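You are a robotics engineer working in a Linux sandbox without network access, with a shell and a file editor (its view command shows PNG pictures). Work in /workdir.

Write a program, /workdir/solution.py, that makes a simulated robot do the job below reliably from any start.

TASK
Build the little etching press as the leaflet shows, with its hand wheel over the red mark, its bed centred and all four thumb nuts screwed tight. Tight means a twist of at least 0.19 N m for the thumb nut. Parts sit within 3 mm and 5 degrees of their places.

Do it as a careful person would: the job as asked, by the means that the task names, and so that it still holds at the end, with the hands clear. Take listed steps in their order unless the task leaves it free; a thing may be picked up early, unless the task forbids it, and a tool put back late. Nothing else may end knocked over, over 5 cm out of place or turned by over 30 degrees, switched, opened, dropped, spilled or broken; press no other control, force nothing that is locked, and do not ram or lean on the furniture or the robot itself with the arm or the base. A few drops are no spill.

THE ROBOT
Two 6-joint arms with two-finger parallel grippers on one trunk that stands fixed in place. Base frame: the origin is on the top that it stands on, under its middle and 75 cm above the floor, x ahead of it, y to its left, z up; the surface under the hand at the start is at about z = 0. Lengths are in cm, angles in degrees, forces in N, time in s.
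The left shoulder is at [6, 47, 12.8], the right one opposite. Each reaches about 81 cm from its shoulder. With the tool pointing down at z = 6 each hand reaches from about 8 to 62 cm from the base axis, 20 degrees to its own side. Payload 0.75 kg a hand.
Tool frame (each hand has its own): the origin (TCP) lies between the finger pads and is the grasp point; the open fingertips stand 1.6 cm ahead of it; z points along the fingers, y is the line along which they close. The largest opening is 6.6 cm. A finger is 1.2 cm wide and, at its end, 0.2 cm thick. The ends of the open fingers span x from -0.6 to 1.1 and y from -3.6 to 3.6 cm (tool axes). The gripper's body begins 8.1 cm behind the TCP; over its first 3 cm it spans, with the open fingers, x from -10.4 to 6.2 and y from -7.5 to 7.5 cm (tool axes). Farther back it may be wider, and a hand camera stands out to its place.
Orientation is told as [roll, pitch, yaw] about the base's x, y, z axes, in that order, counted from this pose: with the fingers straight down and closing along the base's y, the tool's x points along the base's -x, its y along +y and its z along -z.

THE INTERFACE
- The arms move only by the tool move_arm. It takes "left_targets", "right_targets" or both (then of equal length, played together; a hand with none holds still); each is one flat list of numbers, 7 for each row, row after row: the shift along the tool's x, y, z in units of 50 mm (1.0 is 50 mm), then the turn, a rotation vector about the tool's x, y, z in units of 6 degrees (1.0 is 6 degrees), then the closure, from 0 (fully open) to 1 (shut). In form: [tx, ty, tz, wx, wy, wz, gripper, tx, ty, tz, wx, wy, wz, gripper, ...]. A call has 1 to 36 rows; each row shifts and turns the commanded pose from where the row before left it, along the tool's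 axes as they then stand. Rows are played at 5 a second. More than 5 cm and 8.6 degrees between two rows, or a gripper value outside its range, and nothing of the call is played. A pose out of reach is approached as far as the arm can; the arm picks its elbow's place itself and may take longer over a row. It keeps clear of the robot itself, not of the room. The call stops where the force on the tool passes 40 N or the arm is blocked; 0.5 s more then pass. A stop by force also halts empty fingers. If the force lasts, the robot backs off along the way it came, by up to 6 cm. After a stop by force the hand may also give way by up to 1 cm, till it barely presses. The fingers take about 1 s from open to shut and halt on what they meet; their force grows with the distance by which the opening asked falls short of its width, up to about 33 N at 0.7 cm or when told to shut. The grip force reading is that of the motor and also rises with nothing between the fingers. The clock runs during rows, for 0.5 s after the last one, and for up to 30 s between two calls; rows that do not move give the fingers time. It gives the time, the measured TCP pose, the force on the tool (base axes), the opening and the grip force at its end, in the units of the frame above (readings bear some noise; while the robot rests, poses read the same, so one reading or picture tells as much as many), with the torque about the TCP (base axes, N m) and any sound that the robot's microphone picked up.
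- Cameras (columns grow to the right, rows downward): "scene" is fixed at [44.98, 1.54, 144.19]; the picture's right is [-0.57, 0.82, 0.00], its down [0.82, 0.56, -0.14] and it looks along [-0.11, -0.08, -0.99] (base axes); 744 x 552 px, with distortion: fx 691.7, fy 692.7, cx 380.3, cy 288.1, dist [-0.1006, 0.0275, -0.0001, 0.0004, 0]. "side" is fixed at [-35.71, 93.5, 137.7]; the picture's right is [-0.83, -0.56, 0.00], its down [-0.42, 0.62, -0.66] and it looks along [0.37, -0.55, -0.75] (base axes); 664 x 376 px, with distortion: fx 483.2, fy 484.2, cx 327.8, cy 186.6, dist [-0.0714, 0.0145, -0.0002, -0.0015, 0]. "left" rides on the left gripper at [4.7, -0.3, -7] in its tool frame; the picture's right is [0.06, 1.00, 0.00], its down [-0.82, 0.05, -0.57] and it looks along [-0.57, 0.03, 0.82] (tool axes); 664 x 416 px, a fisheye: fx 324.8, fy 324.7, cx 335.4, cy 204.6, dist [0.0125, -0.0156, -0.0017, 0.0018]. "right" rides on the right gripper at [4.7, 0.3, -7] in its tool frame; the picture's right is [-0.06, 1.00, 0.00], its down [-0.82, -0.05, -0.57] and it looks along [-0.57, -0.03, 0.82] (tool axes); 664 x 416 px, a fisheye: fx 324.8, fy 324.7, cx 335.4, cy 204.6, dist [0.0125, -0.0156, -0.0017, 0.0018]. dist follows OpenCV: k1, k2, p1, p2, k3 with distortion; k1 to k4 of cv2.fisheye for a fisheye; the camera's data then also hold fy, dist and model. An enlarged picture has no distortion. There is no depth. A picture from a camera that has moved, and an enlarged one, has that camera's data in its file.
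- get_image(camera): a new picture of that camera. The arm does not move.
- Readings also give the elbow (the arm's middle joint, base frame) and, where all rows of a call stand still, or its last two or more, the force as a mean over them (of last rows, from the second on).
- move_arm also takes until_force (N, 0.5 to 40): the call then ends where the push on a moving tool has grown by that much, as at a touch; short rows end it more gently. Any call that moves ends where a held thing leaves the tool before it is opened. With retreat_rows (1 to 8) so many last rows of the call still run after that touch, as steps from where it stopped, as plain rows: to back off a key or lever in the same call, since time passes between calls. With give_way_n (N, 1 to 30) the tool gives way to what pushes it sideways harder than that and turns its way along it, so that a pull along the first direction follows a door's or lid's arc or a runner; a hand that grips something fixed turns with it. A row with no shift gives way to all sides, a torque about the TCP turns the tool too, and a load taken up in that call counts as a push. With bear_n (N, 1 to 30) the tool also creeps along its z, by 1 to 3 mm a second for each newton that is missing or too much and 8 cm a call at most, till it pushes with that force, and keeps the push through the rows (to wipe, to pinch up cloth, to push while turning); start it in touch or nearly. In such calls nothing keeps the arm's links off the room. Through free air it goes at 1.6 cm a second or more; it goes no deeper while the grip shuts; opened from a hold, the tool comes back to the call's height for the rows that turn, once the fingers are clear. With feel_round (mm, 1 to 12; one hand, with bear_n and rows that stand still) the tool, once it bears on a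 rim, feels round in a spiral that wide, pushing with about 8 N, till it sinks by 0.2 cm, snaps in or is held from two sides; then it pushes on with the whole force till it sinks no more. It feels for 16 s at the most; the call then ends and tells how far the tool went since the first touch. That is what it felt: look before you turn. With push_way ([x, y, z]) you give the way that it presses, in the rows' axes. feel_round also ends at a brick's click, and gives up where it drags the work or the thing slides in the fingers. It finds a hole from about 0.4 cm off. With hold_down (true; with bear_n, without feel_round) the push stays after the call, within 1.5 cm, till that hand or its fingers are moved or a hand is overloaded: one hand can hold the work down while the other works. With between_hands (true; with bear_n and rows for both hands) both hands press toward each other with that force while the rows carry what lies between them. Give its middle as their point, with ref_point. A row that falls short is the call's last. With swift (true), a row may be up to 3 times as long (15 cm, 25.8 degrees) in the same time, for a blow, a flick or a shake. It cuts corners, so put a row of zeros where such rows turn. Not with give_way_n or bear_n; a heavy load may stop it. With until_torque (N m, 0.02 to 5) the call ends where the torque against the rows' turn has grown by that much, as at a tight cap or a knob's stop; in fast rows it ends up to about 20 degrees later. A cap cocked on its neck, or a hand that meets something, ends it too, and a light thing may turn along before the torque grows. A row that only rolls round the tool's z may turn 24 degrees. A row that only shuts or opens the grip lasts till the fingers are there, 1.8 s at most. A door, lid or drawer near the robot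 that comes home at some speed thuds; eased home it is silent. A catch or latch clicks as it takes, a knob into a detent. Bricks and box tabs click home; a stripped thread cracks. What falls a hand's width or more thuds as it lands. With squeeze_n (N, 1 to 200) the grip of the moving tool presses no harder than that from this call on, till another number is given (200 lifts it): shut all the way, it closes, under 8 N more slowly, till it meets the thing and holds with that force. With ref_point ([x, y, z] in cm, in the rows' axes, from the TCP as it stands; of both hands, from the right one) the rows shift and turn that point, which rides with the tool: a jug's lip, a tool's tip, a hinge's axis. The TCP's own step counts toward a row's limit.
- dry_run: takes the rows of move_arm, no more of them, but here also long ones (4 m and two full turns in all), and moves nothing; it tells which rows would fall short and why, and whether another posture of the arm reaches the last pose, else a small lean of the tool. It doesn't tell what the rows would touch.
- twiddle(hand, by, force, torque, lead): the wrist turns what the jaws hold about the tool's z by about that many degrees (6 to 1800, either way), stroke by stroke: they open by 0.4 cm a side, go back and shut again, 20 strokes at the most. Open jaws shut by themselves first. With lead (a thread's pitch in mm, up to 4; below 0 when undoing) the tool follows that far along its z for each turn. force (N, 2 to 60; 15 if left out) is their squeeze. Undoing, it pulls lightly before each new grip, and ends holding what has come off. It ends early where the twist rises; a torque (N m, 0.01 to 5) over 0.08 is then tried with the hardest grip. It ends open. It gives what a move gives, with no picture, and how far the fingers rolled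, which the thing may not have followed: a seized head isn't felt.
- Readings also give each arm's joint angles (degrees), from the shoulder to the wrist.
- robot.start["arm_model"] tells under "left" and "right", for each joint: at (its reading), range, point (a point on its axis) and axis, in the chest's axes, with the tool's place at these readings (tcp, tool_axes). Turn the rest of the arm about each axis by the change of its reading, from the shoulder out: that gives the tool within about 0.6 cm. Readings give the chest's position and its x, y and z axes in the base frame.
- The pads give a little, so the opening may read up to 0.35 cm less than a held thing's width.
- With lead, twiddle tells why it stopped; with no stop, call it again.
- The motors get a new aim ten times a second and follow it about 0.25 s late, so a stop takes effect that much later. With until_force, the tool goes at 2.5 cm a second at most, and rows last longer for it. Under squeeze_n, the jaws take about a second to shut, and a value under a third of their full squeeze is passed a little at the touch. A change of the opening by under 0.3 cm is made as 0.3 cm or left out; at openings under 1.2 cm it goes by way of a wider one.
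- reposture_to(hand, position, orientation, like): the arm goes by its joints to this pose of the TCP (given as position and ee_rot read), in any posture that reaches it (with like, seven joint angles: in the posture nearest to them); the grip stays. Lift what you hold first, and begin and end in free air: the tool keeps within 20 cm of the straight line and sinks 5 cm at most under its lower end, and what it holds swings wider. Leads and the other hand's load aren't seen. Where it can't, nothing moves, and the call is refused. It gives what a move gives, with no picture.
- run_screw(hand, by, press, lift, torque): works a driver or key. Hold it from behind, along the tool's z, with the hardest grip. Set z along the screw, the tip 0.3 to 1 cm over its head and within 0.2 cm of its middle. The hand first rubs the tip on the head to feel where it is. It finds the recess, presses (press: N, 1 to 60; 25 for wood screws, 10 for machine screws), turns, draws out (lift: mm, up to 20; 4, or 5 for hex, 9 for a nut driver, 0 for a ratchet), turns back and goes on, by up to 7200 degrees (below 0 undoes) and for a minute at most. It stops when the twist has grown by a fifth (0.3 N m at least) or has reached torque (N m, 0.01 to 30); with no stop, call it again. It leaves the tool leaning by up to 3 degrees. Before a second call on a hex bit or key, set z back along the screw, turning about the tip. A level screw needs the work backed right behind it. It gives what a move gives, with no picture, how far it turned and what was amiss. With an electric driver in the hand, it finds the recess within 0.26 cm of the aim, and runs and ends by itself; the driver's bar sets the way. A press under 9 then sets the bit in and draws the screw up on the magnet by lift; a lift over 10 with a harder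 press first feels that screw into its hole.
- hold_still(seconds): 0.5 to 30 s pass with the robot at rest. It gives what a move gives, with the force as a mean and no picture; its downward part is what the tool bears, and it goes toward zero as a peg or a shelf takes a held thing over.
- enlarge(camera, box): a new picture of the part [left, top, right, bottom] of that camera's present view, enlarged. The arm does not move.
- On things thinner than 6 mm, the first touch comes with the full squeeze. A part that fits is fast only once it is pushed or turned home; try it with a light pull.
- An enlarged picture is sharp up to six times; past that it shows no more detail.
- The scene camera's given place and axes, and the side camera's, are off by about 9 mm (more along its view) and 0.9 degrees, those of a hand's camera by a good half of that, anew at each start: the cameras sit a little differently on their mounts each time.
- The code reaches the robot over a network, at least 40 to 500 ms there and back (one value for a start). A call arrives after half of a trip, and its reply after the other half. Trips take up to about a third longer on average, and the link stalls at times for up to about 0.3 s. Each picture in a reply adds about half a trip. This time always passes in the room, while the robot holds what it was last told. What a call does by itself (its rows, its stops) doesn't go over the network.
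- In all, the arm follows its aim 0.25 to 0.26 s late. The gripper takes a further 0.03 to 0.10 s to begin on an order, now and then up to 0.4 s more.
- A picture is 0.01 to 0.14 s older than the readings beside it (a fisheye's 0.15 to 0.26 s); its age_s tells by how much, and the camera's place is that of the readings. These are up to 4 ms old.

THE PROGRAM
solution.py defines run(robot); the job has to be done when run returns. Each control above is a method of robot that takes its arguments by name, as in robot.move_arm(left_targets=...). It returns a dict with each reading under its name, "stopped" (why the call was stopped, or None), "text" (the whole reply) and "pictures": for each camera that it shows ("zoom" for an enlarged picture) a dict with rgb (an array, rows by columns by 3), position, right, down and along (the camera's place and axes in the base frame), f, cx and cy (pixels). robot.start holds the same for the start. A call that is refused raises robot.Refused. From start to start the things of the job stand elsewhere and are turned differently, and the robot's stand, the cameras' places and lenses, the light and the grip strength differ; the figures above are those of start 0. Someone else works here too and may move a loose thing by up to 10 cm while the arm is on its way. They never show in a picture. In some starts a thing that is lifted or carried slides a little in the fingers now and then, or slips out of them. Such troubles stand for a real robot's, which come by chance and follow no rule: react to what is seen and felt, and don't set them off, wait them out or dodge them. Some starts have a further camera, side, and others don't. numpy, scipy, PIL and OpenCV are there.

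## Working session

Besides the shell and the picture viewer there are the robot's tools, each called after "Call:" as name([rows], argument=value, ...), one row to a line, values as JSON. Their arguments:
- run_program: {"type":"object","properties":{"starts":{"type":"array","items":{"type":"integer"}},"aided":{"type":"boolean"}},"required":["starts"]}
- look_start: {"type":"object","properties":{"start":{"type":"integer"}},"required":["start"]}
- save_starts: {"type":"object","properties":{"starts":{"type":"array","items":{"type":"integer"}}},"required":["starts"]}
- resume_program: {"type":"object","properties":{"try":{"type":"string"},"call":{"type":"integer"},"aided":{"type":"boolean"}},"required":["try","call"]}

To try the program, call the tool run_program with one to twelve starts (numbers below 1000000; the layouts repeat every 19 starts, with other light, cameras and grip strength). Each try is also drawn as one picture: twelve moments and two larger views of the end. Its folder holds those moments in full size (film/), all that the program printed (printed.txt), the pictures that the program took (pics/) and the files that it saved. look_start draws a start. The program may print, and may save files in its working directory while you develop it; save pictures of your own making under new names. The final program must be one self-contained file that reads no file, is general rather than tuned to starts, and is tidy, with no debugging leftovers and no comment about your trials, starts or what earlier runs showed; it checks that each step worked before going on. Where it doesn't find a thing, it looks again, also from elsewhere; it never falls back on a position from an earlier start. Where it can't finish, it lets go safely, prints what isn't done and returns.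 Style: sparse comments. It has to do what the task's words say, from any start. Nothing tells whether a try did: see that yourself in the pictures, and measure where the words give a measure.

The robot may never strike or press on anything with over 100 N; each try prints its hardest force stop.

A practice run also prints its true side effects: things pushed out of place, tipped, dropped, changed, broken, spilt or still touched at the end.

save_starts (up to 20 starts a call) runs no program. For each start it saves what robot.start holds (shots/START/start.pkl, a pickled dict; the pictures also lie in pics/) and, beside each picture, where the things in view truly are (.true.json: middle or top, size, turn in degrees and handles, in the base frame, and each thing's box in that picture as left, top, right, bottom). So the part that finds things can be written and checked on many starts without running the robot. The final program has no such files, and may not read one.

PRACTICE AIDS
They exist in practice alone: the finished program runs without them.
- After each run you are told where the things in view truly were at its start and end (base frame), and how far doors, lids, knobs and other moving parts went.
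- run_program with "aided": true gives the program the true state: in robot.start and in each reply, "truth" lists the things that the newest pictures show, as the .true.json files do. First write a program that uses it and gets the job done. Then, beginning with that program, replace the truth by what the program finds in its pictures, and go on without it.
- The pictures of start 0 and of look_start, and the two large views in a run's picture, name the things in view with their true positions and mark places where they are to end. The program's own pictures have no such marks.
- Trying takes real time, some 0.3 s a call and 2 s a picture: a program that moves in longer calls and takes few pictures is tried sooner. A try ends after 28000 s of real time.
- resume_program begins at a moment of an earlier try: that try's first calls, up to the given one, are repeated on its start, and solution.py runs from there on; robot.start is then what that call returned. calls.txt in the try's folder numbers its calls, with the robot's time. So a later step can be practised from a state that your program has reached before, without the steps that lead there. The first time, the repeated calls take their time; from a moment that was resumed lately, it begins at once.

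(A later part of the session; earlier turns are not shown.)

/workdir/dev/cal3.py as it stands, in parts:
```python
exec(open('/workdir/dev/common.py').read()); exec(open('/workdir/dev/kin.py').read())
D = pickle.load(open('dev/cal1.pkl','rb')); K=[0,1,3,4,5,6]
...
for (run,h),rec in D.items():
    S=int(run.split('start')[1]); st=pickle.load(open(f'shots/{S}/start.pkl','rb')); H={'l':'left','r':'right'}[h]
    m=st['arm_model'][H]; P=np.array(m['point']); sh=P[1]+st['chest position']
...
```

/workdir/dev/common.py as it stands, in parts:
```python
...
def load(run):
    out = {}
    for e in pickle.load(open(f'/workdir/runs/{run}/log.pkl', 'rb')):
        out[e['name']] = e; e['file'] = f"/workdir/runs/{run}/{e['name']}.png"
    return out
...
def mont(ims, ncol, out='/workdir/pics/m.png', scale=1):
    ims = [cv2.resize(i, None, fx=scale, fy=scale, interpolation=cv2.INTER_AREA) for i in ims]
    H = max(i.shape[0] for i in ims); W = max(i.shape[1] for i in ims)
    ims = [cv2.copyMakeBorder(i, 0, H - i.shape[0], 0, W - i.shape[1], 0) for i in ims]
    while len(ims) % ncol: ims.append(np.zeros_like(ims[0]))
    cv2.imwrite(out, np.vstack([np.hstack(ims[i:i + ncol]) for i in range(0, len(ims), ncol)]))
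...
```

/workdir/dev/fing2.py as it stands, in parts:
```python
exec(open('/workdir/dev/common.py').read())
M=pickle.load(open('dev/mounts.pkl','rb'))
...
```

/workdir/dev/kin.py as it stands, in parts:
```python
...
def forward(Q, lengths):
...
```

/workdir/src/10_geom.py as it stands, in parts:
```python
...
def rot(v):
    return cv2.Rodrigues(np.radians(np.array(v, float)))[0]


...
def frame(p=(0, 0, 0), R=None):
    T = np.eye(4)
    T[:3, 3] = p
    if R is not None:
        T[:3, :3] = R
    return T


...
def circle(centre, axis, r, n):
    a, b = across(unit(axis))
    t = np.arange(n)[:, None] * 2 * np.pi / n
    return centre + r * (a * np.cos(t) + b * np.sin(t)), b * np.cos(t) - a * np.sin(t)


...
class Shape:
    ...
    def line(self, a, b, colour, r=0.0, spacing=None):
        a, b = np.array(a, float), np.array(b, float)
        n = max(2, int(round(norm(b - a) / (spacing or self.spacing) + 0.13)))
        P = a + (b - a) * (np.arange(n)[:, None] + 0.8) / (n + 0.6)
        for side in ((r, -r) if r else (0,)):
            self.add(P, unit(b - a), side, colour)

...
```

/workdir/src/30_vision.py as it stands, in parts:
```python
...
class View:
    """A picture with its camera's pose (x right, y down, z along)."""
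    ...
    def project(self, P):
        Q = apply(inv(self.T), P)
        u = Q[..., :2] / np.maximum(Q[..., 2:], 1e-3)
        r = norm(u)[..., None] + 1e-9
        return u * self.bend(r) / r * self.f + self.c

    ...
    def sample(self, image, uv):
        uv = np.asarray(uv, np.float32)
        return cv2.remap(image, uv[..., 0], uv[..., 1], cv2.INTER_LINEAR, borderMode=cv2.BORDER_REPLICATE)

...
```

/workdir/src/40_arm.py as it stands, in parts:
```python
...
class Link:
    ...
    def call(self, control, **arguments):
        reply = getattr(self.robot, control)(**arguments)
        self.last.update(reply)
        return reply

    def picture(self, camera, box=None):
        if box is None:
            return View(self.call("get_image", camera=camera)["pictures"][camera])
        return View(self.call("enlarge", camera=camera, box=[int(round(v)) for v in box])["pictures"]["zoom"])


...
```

Call:
run_program(starts=[8,6,14,3])

```text
start 8: the program ran to its end; ended at 324 s after 218 calls; force stops 0; side effects: none; picture: runs/007_start8/film.png
truly, at the start (base frame, cm): bearing block middle [27.3, 6.5, 2.3], turned -90.0 degrees; bearing block middle [27.3, 11.5, 2.3], turned -90.0 degrees; bearing block middle [25.6, 15.5, 2.3], turned -88.0 degrees; bearing block middle [45.6, 16.3, 2.3], turned 174.0 degrees; lower press roller middle [37.9, 12.0, 2.6], turned -180.0 degrees; thin bed roller middle [35.8, 27.0, 2.0], turned -180.0 degrees; thin bed roller middle [41.8, 27.0, 2.0], turned -180.0 degrees; spacer sleeve middle [18.6, -8.5, 0.7], turned -165.0 degrees; spacer sleeve middle [18.6, -15.9, 0.7], turned 171.0 degrees; spacer sleeve middle [24.3, -46.3, 1.5], turned -138.0 degrees; spacer sleeve middle [18.2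, -50.0, 0.7], turned -130.0 degrees; press bed middle [40.8, -19.9, 1.4], turned -97.0 degrees; top press roller middle [39.9, -36.6, 3.9], turned -180.0 degrees; bridge bar middle [35.0, 37.2, 0.5], turned 90.0 degrees; bridge bar middle [27.0, 27.0, 1.3], turned -105.0 degrees; thumb nut middle [47.3, -10.0, 1.7], turned 160.0 degrees
truly, at the end (base frame, cm): bearing block middle [27.3, 6.5, 2.3], turned -90.0 degrees; bearing block middle [27.3, 11.5, 2.3], turned -90.0 degrees; bearing block middle [25.6, 15.5, 2.3], turned -88.0 degrees; bearing block middle [45.6, 16.3, 2.3], turned 174.0 degrees; lower press roller middle [37.9, 12.0, 2.6], turned -180.0 degrees; thin bed roller middle [35.8, 27.0, 2.0], turned -180.0 degrees; thin bed roller middle [41.8, 27.0, 2.0], turned -180.0 degrees; spacer sleeve middle [18.6, -8.5, 0.7], turned -165.0 degrees; spacer sleeve middle [18.6, -15.9, 0.7], turned 171.0 degrees; spacer sleeve middle [24.3, -46.3, 1.5], turned -138.0 degrees; spacer sleeve middle [18.2, -50.0, 0.7], turned -130.0 degrees; press bed middle [40.8, -19.9, 1.4], turned -97.0 degrees; top press roller middle [39.9, -36.6, 3.9], turned -180.0 degrees; bridge bar middle [35.0, 37.2, 0.5], turned 90.0 degrees; bridge bar middle [27.0, 27.0, 1.3], turned -105.0 degrees; thumb nut middle [47.3, -10.0, 1.7], turned 160.0 degrees

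start 6: the program ran to its end; ended at 312 s after 219 calls; force stops 0; side effects: none; picture: runs/007_start6/film.png
truly, at the start (base frame, cm): bearing block middle [27.3, 15.0, 2.3], turned -27.0 degrees; bearing block middle [22.0, 25.1, 2.3], turned -91.0 degrees; bearing block middle [46.8, 4.2, 2.3], turned -4.0 degrees; bearing block middle [47.4, 14.1, 2.3], turned -30.0 degrees; lower press roller middle [37.9, 17.0, 2.6], turned 180.0 degrees; thin bed roller middle [35.8, 32.0, 2.0], turned 180.0 degrees; thin bed roller middle [41.8, 32.0, 2.0], turned 180.0 degrees; spacer sleeve middle [27.2, -21.6, 1.5], turned 164.0 degrees; spacer sleeve middle [45.3, -28.6, 1.5], turned -125.0 degrees; spacer sleeve middle [24.5, -42.1, 1.5], turned 69.0 degrees; spacer sleeve middle [5.7, -35.6, 0.7], turned -35.0 degrees; press bed middle [33.3, -16.3, 1.4], turned -90.0 degrees; top press roller middle [39.9, -31.6, 3.9], turned -180.0 degrees; bridge bar middle [34.9, 46.8, 0.5], turned 95.0 degrees; bridge bar middle [28.7, 33.3, 1.3], turned 103.0 degrees; thumb nut middle [18.7, -27.9, 0.9], turned 106.0 degrees
truly, at the end (base frame, cm): bearing block middle [27.3, 15.0, 2.3], turned -27.0 degrees; bearing block middle [22.0, 25.1, 2.3], turned -91.0 degrees; bearing block middle [46.8, 4.2, 2.3], turned -4.0 degrees; bearing block middle [47.4, 14.1, 2.3], turned -30.0 degrees; lower press roller middle [37.9, 17.0, 2.6], turned 180.0 degrees; thin bed roller middle [35.8, 32.0, 2.0], turned 180.0 degrees; thin bed roller middle [41.8, 32.0, 2.0], turned 180.0 degrees; spacer sleeve middle [27.2, -21.6, 1.5], turned 164.0 degrees; spacer sleeve middle [45.3, -28.6, 1.5], turned -125.0 degrees; spacer sleeve middle [24.5,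 -42.1, 1.5], turned 69.0 degrees; spacer sleeve middle [5.7, -35.6, 0.7], turned -35.0 degrees; press bed middle [33.3, -16.3, 1.4], turned -90.0 degrees; top press roller middle [39.9, -31.6, 3.9], turned -180.0 degrees; bridge bar middle [34.9, 46.8, 0.5], turned 95.0 degrees; bridge bar middle [28.7, 33.3, 1.3], turned 103.0 degrees; thumb nut middle [18.7, -27.9, 0.9], turned 106.0 degrees
stopped in row 6 (right hand): the arm was blocked (upper arm on something outside); the commanded pose is now the measured one
stopped in row 17 (right hand): the arm was blocked (upper arm on something outside); the commanded pose is now the measured one
stopped in row 4 (right hand): the arm was blocked; the commanded pose is now the measured one

start 14: the program ran to its end; ended at 317 s after 218 calls; force stops 0; side effects: none; picture: runs/007_start14/film.png
truly, at the start (base frame, cm): bearing block middle [47.4, 8.1, 2.3], turned -9.0 degrees; bearing block middle [27.3, 11.5, 2.3], turned -90.0 degrees; bearing block middle [27.3, 16.5, 2.3], turned -90.0 degrees; bearing block middle [18.6, 16.6, 1.5], turned 4.0 degrees; lower press roller middle [37.8, 12.0, 2.6], turned -180.0 degrees; thin bed roller middle [35.8, 27.0, 2.0], turned -180.0 degrees; thin bed roller middle [41.8, 27.0, 2.0], turned -180.0 degrees; spacer sleeve middle [18.2, -18.5, 0.7], turned -14.0 degrees; spacer sleeve middle [20.2, -30.5, 0.7], turned 47.0 degrees; spacer sleeve middle [25.4, -47.0, 1.5], turned -126.0 degrees; spacer sleeve middle [18.9, -43.6, 0.7], turned 103.0 degrees; press bed middle [36.4, -22.0, 1.4], turned -103.0 degrees; top press roller middle [39.9, -36.6, 3.9], turned -180.0 degrees; bridge bar middle [27.3, 26.5, 1.3], turned -90.0 degrees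; bridge bar middle [29.3, 36.8, 1.0], turned 144.0 degrees; thumb nut middle [45.9, -39.1, 1.7], turned -160.0 degrees
truly, at the end (base frame, cm): bearing block middle [47.4, 8.1, 2.3], turned -9.0 degrees; bearing block middle [27.3, 11.5, 2.3], turned -90.0 degrees; bearing block middle [27.3, 16.5, 2.3], turned -90.0 degrees; bearing block middle [18.6, 16.6, 1.5], turned 4.0 degrees; lower press roller middle [37.8, 12.0, 2.6], turned -180.0 degrees; thin bed roller middle [35.8, 27.0, 2.0], turned -180.0 degrees; thin bed roller middle [41.8, 27.0, 2.0], turned -180.0 degrees; spacer sleeve middle [18.2, -18.5, 0.7], turned -14.0 degrees; spacer sleeve middle [20.2, -30.5, 0.7], turned 47.0 degrees; spacer sleeve middle [25.4, -47.0, 1.5], turned -126.0 degrees; spacer sleeve middle [18.9, -43.6, 0.7], turned 103.0 degrees; press bed middle [36.4, -22.0, 1.4], turned -103.0 degrees; top press roller middle [39.9, -36.6, 3.9], turned -180.0 degrees; bridge bar middle [27.3, 26.5, 1.3], turned -90.0 degrees; bridge bar middle [29.3, 36.8, 1.0], turned 144.0 degrees; thumb nut middle [45.9, -39.1, 1.7], turned -160.0 degrees

start 3: the program ran to its end; ended at 321 s after 219 calls; force stops 0; side effects: none; picture: runs/007_start3/film.png
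truly, at the start (base frame, cm): bearing block middle [30.7, 24.5, 2.3], turned 32.0 degrees; bearing block middle [20.3, 21.1, 2.1], turned 43.0 degrees; bearing block middle [48.2, 15.0, 2.3], turned -27.0 degrees; bearing block middle [47.1, 28.8, 2.3], turned -23.0 degrees; lower press roller middle [37.8, 17.0, 2.6], turned -180.0 degrees; thin bed roller middle [35.8, 32.0, 2.0], turned -180.0 degrees; thin bed roller middle [41.8, 32.0, 2.0], turned -180.0 degrees; spacer sleeve middle [46.5, 1.2, 1.5], turned 90.0 degrees; spacer sleeve middle [47.8, -31.3, 1.5], turned -174.0 degrees; spacer sleeve middle [7.0, -32.0, 0.7], turned -85.0 degrees; spacer sleeve middle [20.7, -32.9, 0.7], turned -91.0 degrees; press bed middle [36.6, -15.2, 1.4], turned -94.0 degrees; top press roller middle [39.9, -31.6, 3.9], turned -180.0 degrees; bridge bar middle [27.6, 33.3, 1.3], turned 77.0 degrees; bridge bar middle [28.0, 41.9, 1.0], turned 157.0 degrees; thumb nut middle [33.8, -23.2, 1.7], turned -120.0 degrees
truly, at the end (base frame, cm): bearing block middle [30.7, 24.5, 2.3], turned 32.0 degrees; bearing block middle [20.3, 21.1, 2.1], turned 43.0 degrees; bearing block middle [48.2, 15.0, 2.3], turned -27.0 degrees; bearing block middle [47.1, 28.8, 2.3], turned -23.0 degrees; lower press roller middle [37.8, 17.0, 2.6], turned -180.0 degrees; thin bed roller middle [35.8, 32.0, 2.0], turned -180.0 degrees; thin bed roller middle [41.8, 32.0, 2.0], turned -180.0 degrees; spacer sleeve middle [46.5, 1.2, 1.5], turned 90.0 degrees; spacer sleeve middle [47.8, -31.3, 1.5], turned -174.0 degrees; spacer sleeve middle [7.0, -32.0, 0.7], turned -85.0 degrees; spacer sleeve middle [20.7, -32.9, 0.7], turned -91.0 degrees; press bed middle [36.6, -15.2, 1.4], turned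 -94.0 degrees; top press roller middle [39.9, -31.6, 3.9], turned -180.0 degrees; bridge bar middle [27.6, 33.3, 1.3], turned 77.0 degrees; bridge bar middle [28.0, 41.9, 1.0], turned 157.0 degrees; thumb nut middle [33.8, -23.2, 1.7], turned -120.0 degrees
stopped in row 16 (right hand): the arm was blocked (upper arm on something outside); the commanded pose is now the measured one
stopped in row 4 (right hand): the arm was blocked; the commanded pose is now the measured one
```

```bash
cd /workdir; grep -n -i "block" runs/007_start6/calls.txt | cut -c1-250 | head; python3 - <<'EOF'
import pickle,numpy as np
np.set_printoptions(precision=1,suppress=True,linewidth=200)
for s in (6,3):
    h,log=pickle.load(open(f'runs/007_start{s}/fric.pkl','rb'))
    n=0
    for i,e in enumerate(log):
        if np.abs(e['q']-e['aim']).max()>3 and e['tag']=='rand' and n<3:
            n+=1; print(s,i,e['t'],'from',log[i-1]['q'],'aim',e['aim'],'q',e['q'],e['F'])
EOF
```

```text
6 19 41.1 from [ 55.5 -74.1  81.8 -15.4  90.8  -3.4] aim [  32.1 -115.   112.3   -2.9   87.3   -9.4] q [  34.5 -110.9  110.1   -4.4   87.3   -8. ] [-1.4, -1.4, -2.3]
6 21 44.5 from [  34.5 -110.8  110.1   -4.4   87.3   -8.1] aim [ 23.3 -83.6  83.3   5.7  81.3  26.1] q [ 26.5 -79.4  79.1   3.6  83.2  27.5] [-2.4, -1.2, -1.0]
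6 23 49.4 from [ 26.5 -79.3  78.9   3.8  83.3  27.5] aim [  53.7 -114.9  109.4  -12.3  105.1  -41.3] q [  50.  -105.3  103.   -11.   101.6  -32.4] [-0.2, -1.3, -1.6]
3 23 50.3 from [ 23.5 -84.1  84.5   5.9  81.1  25.5] aim [  53.6 -114.9  109.4  -12.3  105.2  -41.3] q [  46.8 -107.9  104.3   -8.    99.8  -26.9] [-0.4, -0.3, -1.9]
3 25 52.9 from [  46.7 -107.9  104.2   -8.1   99.8  -26.9] aim [  67.  -111.8  108.    -4.2   89.4  -20.1] q [  56.3 -103.7  101.1   -5.    82.5  -10.3] [-1.4, -1.3, -1.7]
3 27 58.1 from [  56.3 -103.6  101.1   -5.    82.3  -10.1] aim [ 12.2 -95.7  94.1  13.6  85.   20.7] q [  4.  -96.3  94.9  17.8  79.   30.8] [-2.1, 0.2, -1.9]
```

View /workdir/runs/007_start6/film.png

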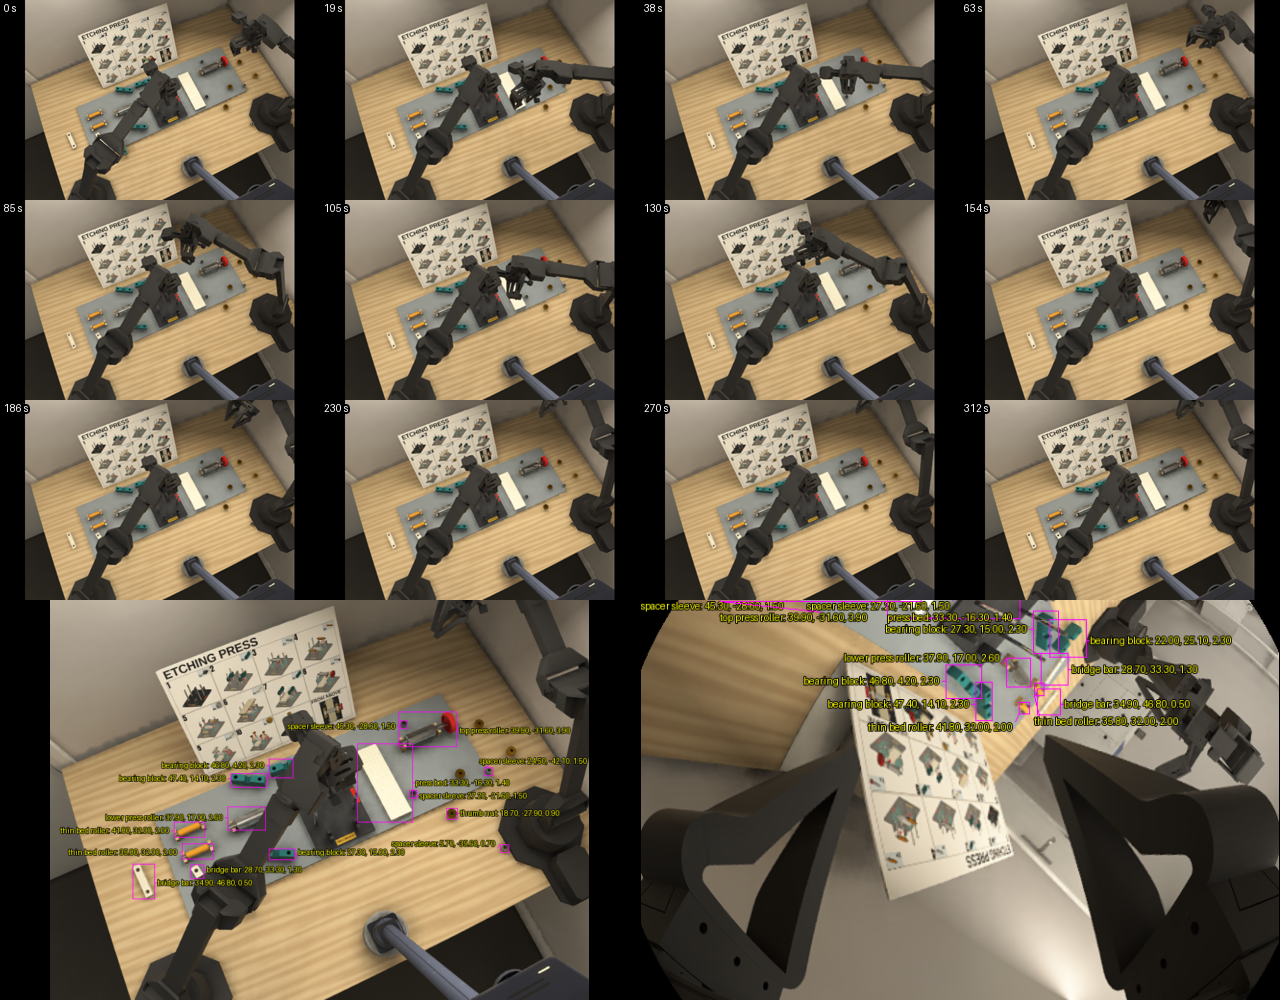

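```bash
cd /workdir
cat > dev/room.py <<'EOF'
exec(open('/workdir/dev/common.py').read()); exec(open('/workdir/src/20_shapes.py').read())
import json,glob
ims=[]
for S in (8,14,16,6,13,2):
    st=pickle.load(open(f'shots/{S}/start.pkl','rb'))
    v=View(st['pictures']['scene'])
    tr=json.load(open(glob.glob(f'shots/{S}/pics/*scene.true.json')[0]))
    if S==8: print(str(tr)[:900])
    things=tr if isinstance(tr,list) else tr['things']
    P=np.array([t['middle'] for t in things if 'middle' in t]); U=np.array([np.reshape(t['box'],(2,2)).mean(0) for t in things if 'middle' in t])
    T0=v.T.copy()
    def res(x):
        v.T=T0@frame(x[:3],rot(x[3:])); return np.r_[(v.project(P)-U).ravel(),x]
    s=least_squares(res,np.zeros(6),loss='soft_l1'); res(s.x)
    xs=np.arange(-15,85,.2); ys=np.arange(75,-75,-.2)
    g=np.stack(np.broadcast_arrays(xs[::-1,None],ys[None],0.),-1)
    im=v.sample(v.rgb[...,::-1].copy(),v.project(g))
    for x in range(-10,85,10): r=int((85-x)*5); cv2.line(im,(0,r),(750,r),(0,255,0),1) if x%20==0 else 0; cv2.putText(im,str(x),(0,r),0,.4,(0,255,255))
    for y in range(-70,75,10): c=int((75-y)*5); cv2.line(im,(c,0),(c,500),(0,255,0),1) if y%20==0 else 0; cv2.putText(im,str(y),(c,495),0,.4,(0,255,255))
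    cv2.putText(im,f'start {S} cam {v.T[:3,3].round()}',(40,20),0,.6,(0,0,255),2); ims.append(im)
mont(ims,2)
EOF
python3 dev/room.py
```

```text
{'time_s': 0.0, 'things': [{'name': 'bearing block', 'centre': [27.3, 6.5, 2.3], 'size': [1.8, 8.4, 3.0], 'yaw': -90.0, 'tilt': 0, 'foot_top_z': [0.8, 3.8], 'box': [312, 373, 351, 423]}, {'name': 'bearing block', 'centre': [27.3, 11.5, 2.3], 'size': [1.8, 8.4, 3.0], 'yaw': -90.0, 'tilt': 0, 'foot_top_z': [0.8, 3.8], 'box': [288, 391, 327, 441]}, {'name': 'bearing block', 'centre': [25.6, 15.5, 2.3], 'size': [1.8, 8.4, 3.0], 'yaw': -88.0, 'tilt': 0, 'foot_top_z': [0.8, 3.8], 'box': [273, 413, 314, 463]}, {'name': 'bearing block', 'centre': [45.6, 16.3, 2.3], 'size': [1.8, 8.4, 3.0], 'yaw': 174.0, 'tilt': 0, 'foot_top_z': [0.8, 3.8], 'box': [197, 333, 249, 371]}, {'name': 'lower press roller', 'centre': [37.9, 12.0, 2.6], 'size': [3.0, 3.0, 12.0], 'yaw': -180.0, 'tilt': 90, 'foot_top_z': [0.9, 4.3], 'box': [237, 346, 299, 393]}, {'name': 'thin bed roller', 'centre': [35.8, 27.0, 2.0], 'sizTraceback (most recent call last):
  File "/workdir/dev/room.py", line 14, in <module>
    s=least_squares(res,np.zeros(6),loss='soft_l1'); res(s.x)
    return func(*args, **kwargs)
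    vector_fun = VectorFunction(
        fun_wrapped,
    ...<6 lines>...
        workers=workers
    )
    self._update_fun()
    ~~~~~~~~~~~~~~~~^^
    self.f = self.fun_wrapped(xp_copy(self.x))
             ~~~~~~~~~~~~~~~~^^^^^^^^^^^^^^^^^
    return np.atleast_1d(self.fun(x))
                         ~~~~~~~~^^^
    return self.f(x, *self.args, **self.kwargs)
           ~~~~~~^^^^^^^^^^^^^^^^^^^^^^^^^^^^^^
  File "/workdir/dev/room.py", line 13, in res
    v.T=T0@frame(x[:3],rot(x[3:])); return np.r_[(v.project(P)-U).ravel(),x]
                                                  ~~~~~~~~~^^^
  File "<string>", line 49, in project
  File "<string>", line 38, in apply
ValueError: matmul: Input operand 1 has a mismatch in its core dimension 0, with gufunc signature (n?,k),(k,m?)->(n?,m?) (size 3 is different from 0)
```

View /workdir/pics/m.png

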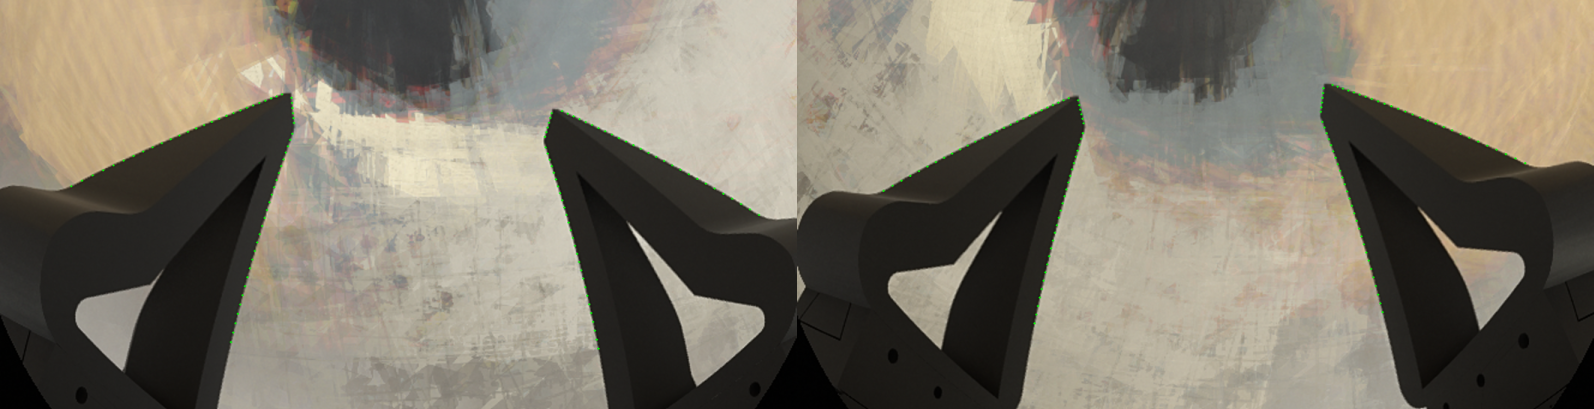

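```bash
cd /workdir; sed -i "s/'middle'/'centre'/g; /if S==8: print/d" dev/room.py; python3 dev/room.py
```

```text
Traceback (most recent call last):
  File "/workdir/dev/room.py", line 9, in <module>
    P=np.array([t['centre'] for t in things if 'centre' in t]); U=np.array([np.reshape(t['box'],(2,2)).mean(0) for t in things if 'centre' in t])
                                                                                       ~^^^^^^^
KeyError: 'box'
```

View /workdir/pics/m.png

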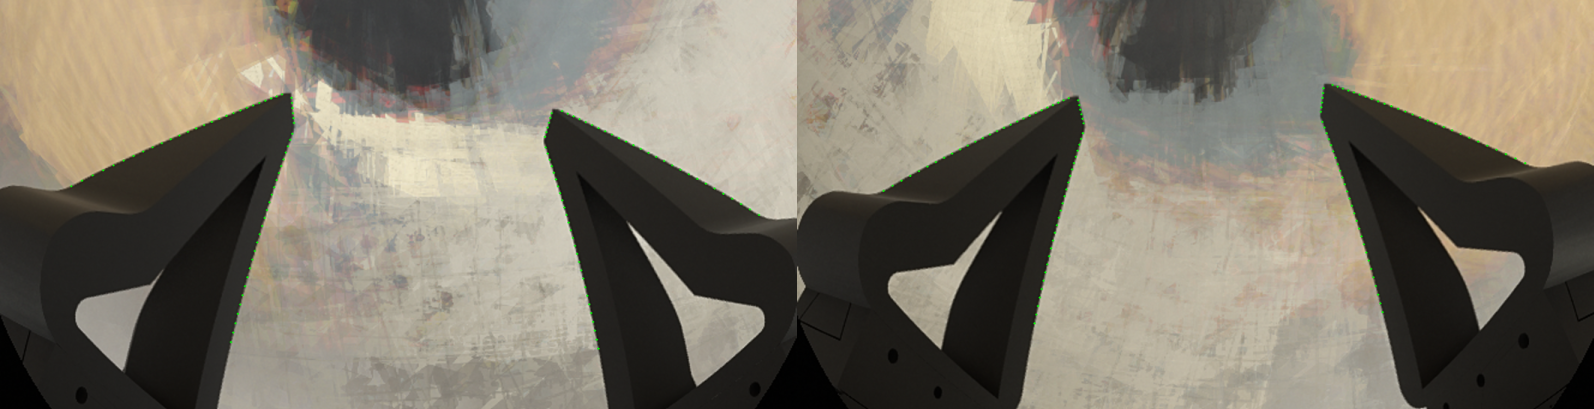

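```bash
cd /workdir; sed -i "s/if 'centre' in t/if 'box' in t/g" dev/room.py; python3 dev/room.py && echo ok; python3 - <<'EOF'
import json,glob
t=json.load(open(glob.glob('/workdir/shots/8/pics/*scene.true.json')[0]))
print(t.keys())
for x in t['things']:
    if x['name'] not in ('bearing block','spacer sleeve'): print(x)
EOF
```

```text
ok
dict_keys(['time_s', 'things'])
{'name': 'lower press roller', 'centre': [37.9, 12.0, 2.6], 'size': [3.0, 3.0, 12.0], 'yaw': -180.0, 'tilt': 90, 'foot_top_z': [0.9, 4.3], 'box': [237, 346, 299, 393]}
{'name': 'thin bed roller', 'centre': [35.8, 27.0, 2.0], 'size': [1.6, 1.6, 7.8], 'yaw': -180.0, 'tilt': 90, 'foot_top_z': [1.1, 2.9], 'box': [180, 417, 223, 449]}
{'name': 'thin bed roller', 'centre': [41.8, 27.0, 2.0], 'size': [1.6, 1.6, 7.8], 'yaw': -180.0, 'tilt': 90, 'foot_top_z': [1.1, 2.9], 'box': [162, 390, 203, 421]}
{'name': 'press bed', 'centre': [40.8, -19.9, 1.4], 'size': [5.8, 20.0, 1.2], 'yaw': -97.0, 'tilt': 0, 'foot_top_z': [0.8, 2.0], 'box': [362, 214, 444, 309]}
{'name': 'top press roller', 'centre': [39.9, -36.6, 3.9], 'size': [5.6, 5.6, 15.2], 'yaw': -180.0, 'tilt': 90, 'foot_top_z': [0.8, 7.0], 'box': [440, 178, 511, 234]}
{'name': 'bridge bar', 'centre': [35.0, 37.2, 0.5], 'size': [1.8, 8.4, 1.0], 'yaw': 90.0, 'tilt': 0, 'foot_top_z': [0.0, 1.0], 'box': [136, 453, 173, 501]}
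{'name': 'bridge bar', 'centre': [27.0, 27.0, 1.3], 'size': [1.8, 8.4, 1.0], 'yaw': -105.0, 'tilt': 0, 'foot_top_z': [0.8, 1.8], 'box': [217, 450, 246, 503]}
{'name': 'thumb nut', 'centre': [47.3, -10.0, 1.7], 'size': [2.5, 2.5, 1.7], 'yaw': 160.0, 'tilt': 0, 'foot_top_z': [0.8, 2.5], 'box': [332, 257, 345, 271]}
```

View /workdir/pics/m.png

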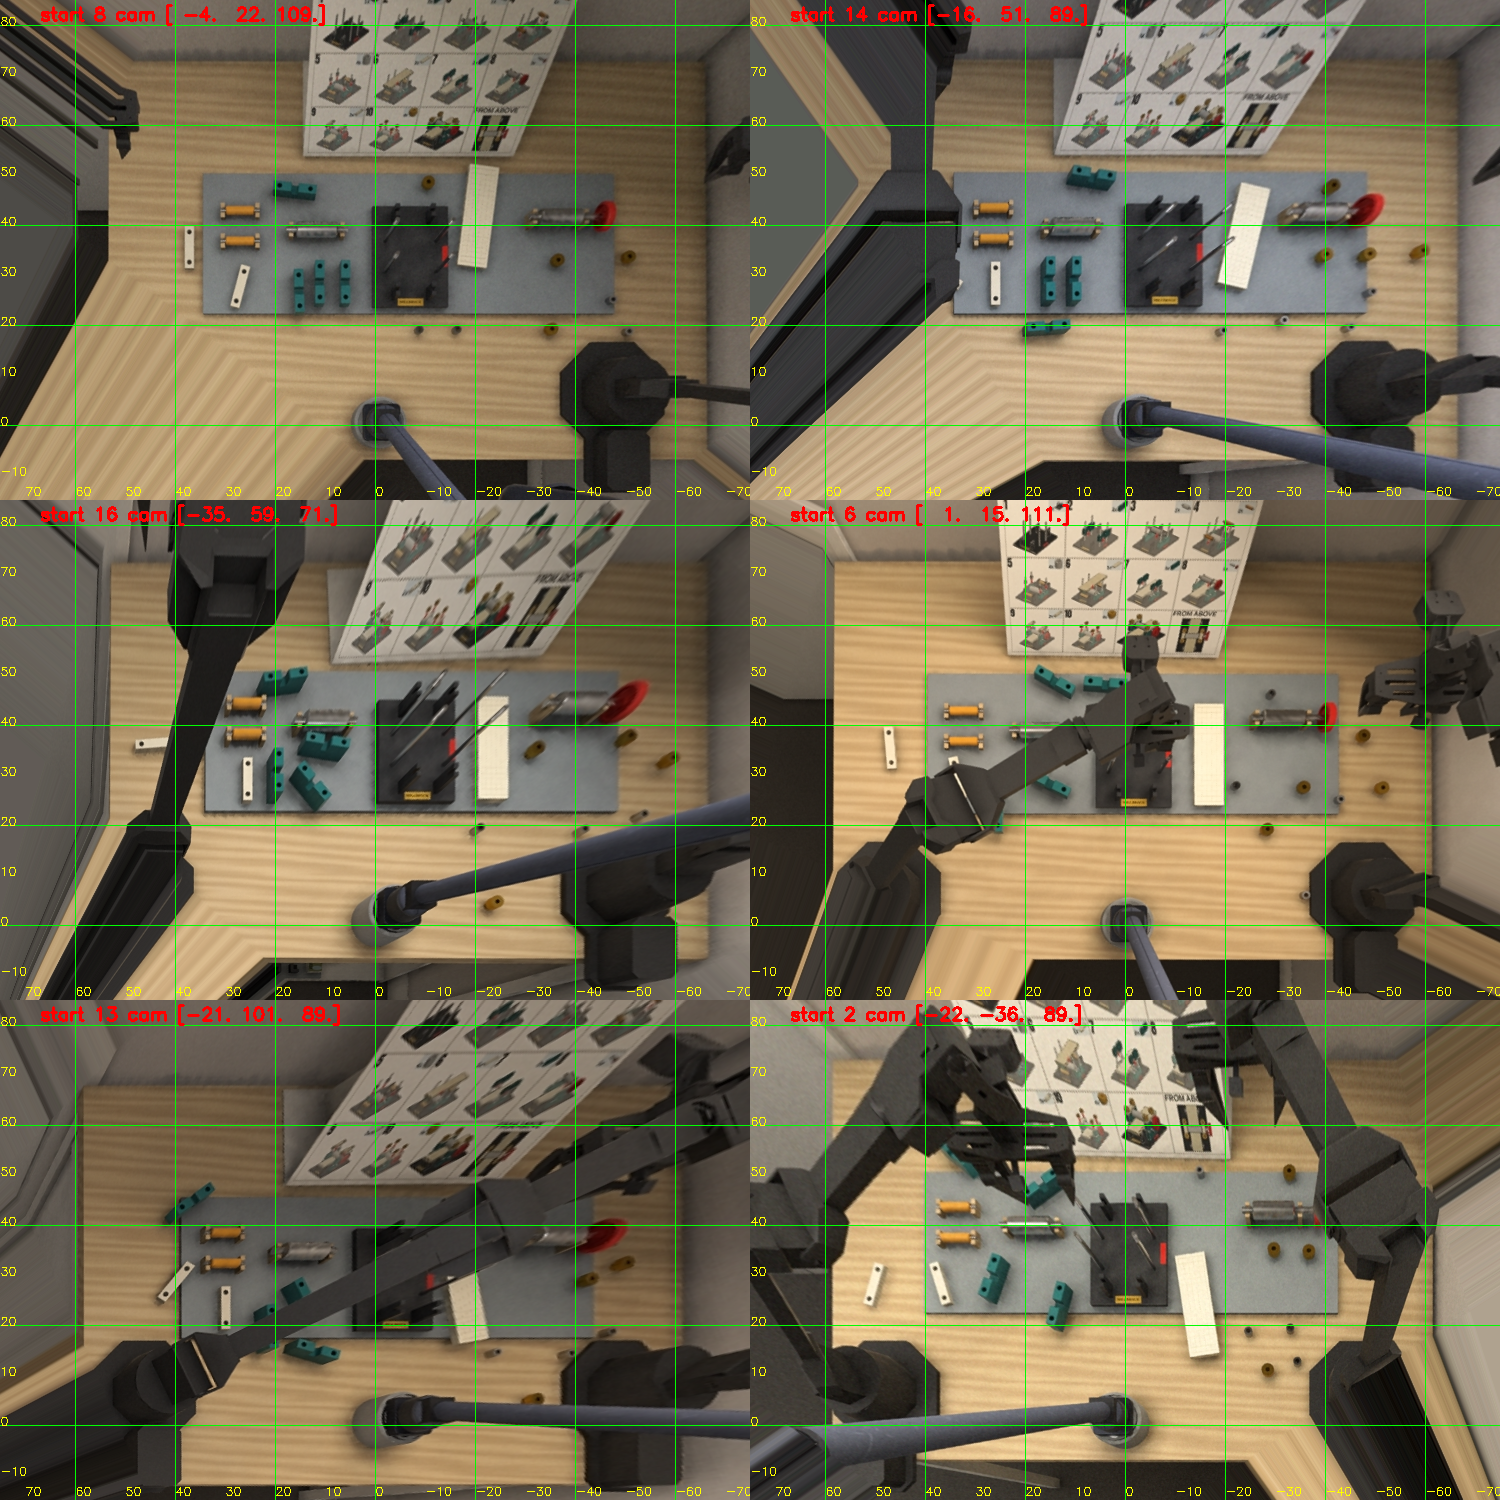

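```bash
cd /workdir
cat > dev/fr1.py <<'EOF'
exec(open('/workdir/dev/common.py').read()); exec(open('/workdir/dev/kin.py').read())
import matplotlib; matplotlib.use('Agg'); import matplotlib.pyplot as plt
fig,ax=plt.subplots(4,6,figsize=(18,12))
for r,s in enumerate((8,14)):
    h,log=pickle.load(open(f'runs/007_start{s}/fric.pkl','rb'))
    E=[];D=[];Q=[]
    for a,b in zip(log,log[1:]):
        if b['tag']=='rand': E.append(b['aim']-b['q']); D.append(b['aim']-a['aim']); Q.append(b['aim'])
    E,D,Q=map(np.array,(E,D,Q)); T=forward(Q,[30.6,30,20])
    for j in range(6):
        xx=[D[:,0],np.cos(np.radians(Q[:,1])),np.cos(np.radians(Q[:,1]+Q[:,2])),Q[:,3],Q[:,1]+Q[:,2]+Q[:,4],D[:,5]][j]
        ax[2*r,j].scatter(xx,E[:,j],c=np.sign(D[:,j]),cmap='coolwarm'); ax[2*r,j].grid()
        for k in (0,1):
            st=[e for e in log if e['tag']==f'st{k}']; a=np.array([e['aim'][j] for e in st]); q=np.array([e['q'][j] for e in st])
            ax[2*r+1,j].plot(a-a[-1],q-a[-1],'.-'); ax[2*r+1,j].grid(True)
    i=[i for i,e in enumerate(log) if e['tag']=='h'][0]
    for e in log[i-2:i+4]: print(e['tag'],e['t'],e['aim']-e['q'])
    for e in log:
        if e['tag'] in('back','dither') and s==8: print(e['tag'],e['aim']-e['q'])
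plt.tight_layout(); plt.savefig('pics/m.png',dpi=80)
EOF
python3 dev/fr1.py
```

```text
Traceback (most recent call last):
  File "/workdir/dev/fr1.py", line 2, in <module>
    import matplotlib; matplotlib.use('Agg'); import matplotlib.pyplot as plt
    ^^^^^^^^^^^^^^^^^
ModuleNotFoundError: No module named 'matplotlib'
```

```bash
cd /workdir; cat > dev/plot.py <<'EOF'
def plot(series, title='', size=(300, 240)):
    """series: list of (x, y, colour, line)"""
    im = np.full((size[1], size[0], 3), 255, np.uint8)
    xs = np.concatenate([s[0] for s in series]); ys = np.concatenate([s[1] for s in series])
    x0, x1, y0, y1 = xs.min(), xs.max() + 1e-9, ys.min(), ys.max() + 1e-9
    def f(x, y): return np.c_[35 + (x - x0) / (x1 - x0) * (size[0] - 45), size[1] - 20 - (y - y0) / (y1 - y0) * (size[1] - 40)].astype(np.int32)
    for v in np.linspace(y0, y1, 5):
        p = f(np.array([x0, x1]), np.array([v, v])); cv2.line(im, p[0], p[1], (220, 220, 220)); cv2.putText(im, f'{v:.2f}', (0, p[0][1]), 0, .35, (0, 0, 0))
    for v in np.linspace(x0, x1, 4): cv2.putText(im, f'{v:.2f}', (f(np.array([v]), np.array([y0]))[0][0] - 20, size[1] - 4), 0, .35, (0, 0, 0))
    for x, y, c, line in series:
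        P = f(np.asarray(x), np.asarray(y))
        for p in P: cv2.circle(im, p, 2, c, -1)
        if line: cv2.polylines(im, [P], False, c)
    cv2.putText(im, title, (40, 12), 0, .45, (0, 0, 0)); return im
EOF
cat > dev/fr1.py <<'EOF'
exec(open('/workdir/dev/common.py').read()); exec(open('/workdir/dev/kin.py').read()); exec(open('/workdir/dev/plot.py').read())
ims=[]
for r,s in enumerate((8,14)):
    h,log=pickle.load(open(f'runs/007_start{s}/fric.pkl','rb'))
    E=[];D=[];Q=[]
    for a,b in zip(log,log[1:]):
        if b['tag']=='rand': E.append(b['aim']-b['q']); D.append(b['aim']-a['aim']); Q.append(b['aim'])
    E,D,Q=map(np.array,(E,D,Q)); row=[]
    for j in range(6):
        xx=[D[:,0],np.cos(np.radians(Q[:,1]))+np.cos(np.radians(Q[:,1]+Q[:,2]))*.7,np.cos(np.radians(Q[:,1]+Q[:,2])),Q[:,3],Q[:,1]+Q[:,2]+Q[:,4],D[:,5]][j]
        m=D[:,j]>0; ims.append(plot([(xx[m],E[m,j],(0,0,255),0),(xx[~m],E[~m,j],(255,0,0),0)],f'j{j+1} aim-q'))
        ser=[]
        for k in (0,1):
            st=[e for e in log if e['tag']==f'st{k}']; a=np.array([e['aim'][j] for e in st]); q=np.array([e['q'][j] for e in st])
            ser.append((a-a[-1],q-a[-1],[(0,150,0),(200,0,200)][k],1))
        row.append(plot(ser,'q vs aim'))
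    ims+=row
    i=[i for i,e in enumerate(log) if e['tag']=='h'][0]
    for e in log[i-2:i+4]: print(e['tag'],e['t'],e['aim']-e['q'])
    for e in log:
        if e['tag'] in('back','dither') and s==8: print(e['tag'],e['aim']-e['q'])
mont(ims,6)
EOF
python3 dev/fr1.py
```

```text
rand 22.2 [ 0.2  -0.59  0.13 -1.05  0.43  0.06]
h1 23.3 [ 0.17 -0.54  0.07 -0.93  0.28  0.13]
h 24.4 [ 0.18 -0.52  0.03 -0.93  0.29  0.14]
h 26.1 [ 0.19 -0.46 -0.04 -0.93  0.31  0.15]
h 28.8 [ 0.16 -0.47 -0.08 -0.88  0.27  0.12]
h 33.5 [ 0.23 -0.43 -0.16 -0.96  0.26  0.17]
back [ 0.09 -0.66  0.18 -1.1  -0.72  0.65]
dither [ 0.11 -1.45  0.77 -0.95 -0.26 -0.11]
back [ 0.18 -0.73  1.34 -0.67 -0.55  0.18]
dither [ 0.03 -1.5   1.12 -0.87 -0.62  0.12]
back [-0.03 -0.81  0.71 -1.2  -0.69  0.41]
dither [ 0.15 -1.57  0.47 -0.94 -0.2   0.13]
back [-0.05 -1.91  1.02 -0.96 -0.05 -0.36]
dither [ 0.07 -1.73  1.   -0.72 -0.59  0.07]
back [ 0.6  -0.89 -0.62 -0.79  0.47  0.21]
dither [ 0.19 -0.52  0.16 -0.49  0.19  0.46]
back [-0.1   0.17  0.46 -0.24  0.16  0.63]
dither [ 0.15 -0.43 -0.07 -0.33  0.08  0.3 ]
back [ 0.56  0.01 -0.4  -0.71  0.2   0.96]
dither [ 0.23 -0.32 -0.1  -0.54  0.34  0.31]
back [ 0.13  0.17 -0.58 -0.55 -0.04  1.01]
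dither [ 0.17 -0.45  0.02 -0.4   0.31  0.23]
rand 22.0 [-0.07 -0.79  0.65 -0.9   0.12 -0.28]
h1 23.1 [-0.12 -0.64  0.51 -0.89  0.12 -0.23]
h 24.2 [-0.11 -0.62  0.47 -0.89  0.14 -0.22]
h 25.8 [-0.11 -0.59  0.42 -0.88  0.15 -0.22]
h 28.4 [-0.13 -0.59  0.4  -0.84  0.1  -0.25]
h 33.0 [-0.07 -0.5   0.25 -0.84  0.14 -0.28]
```

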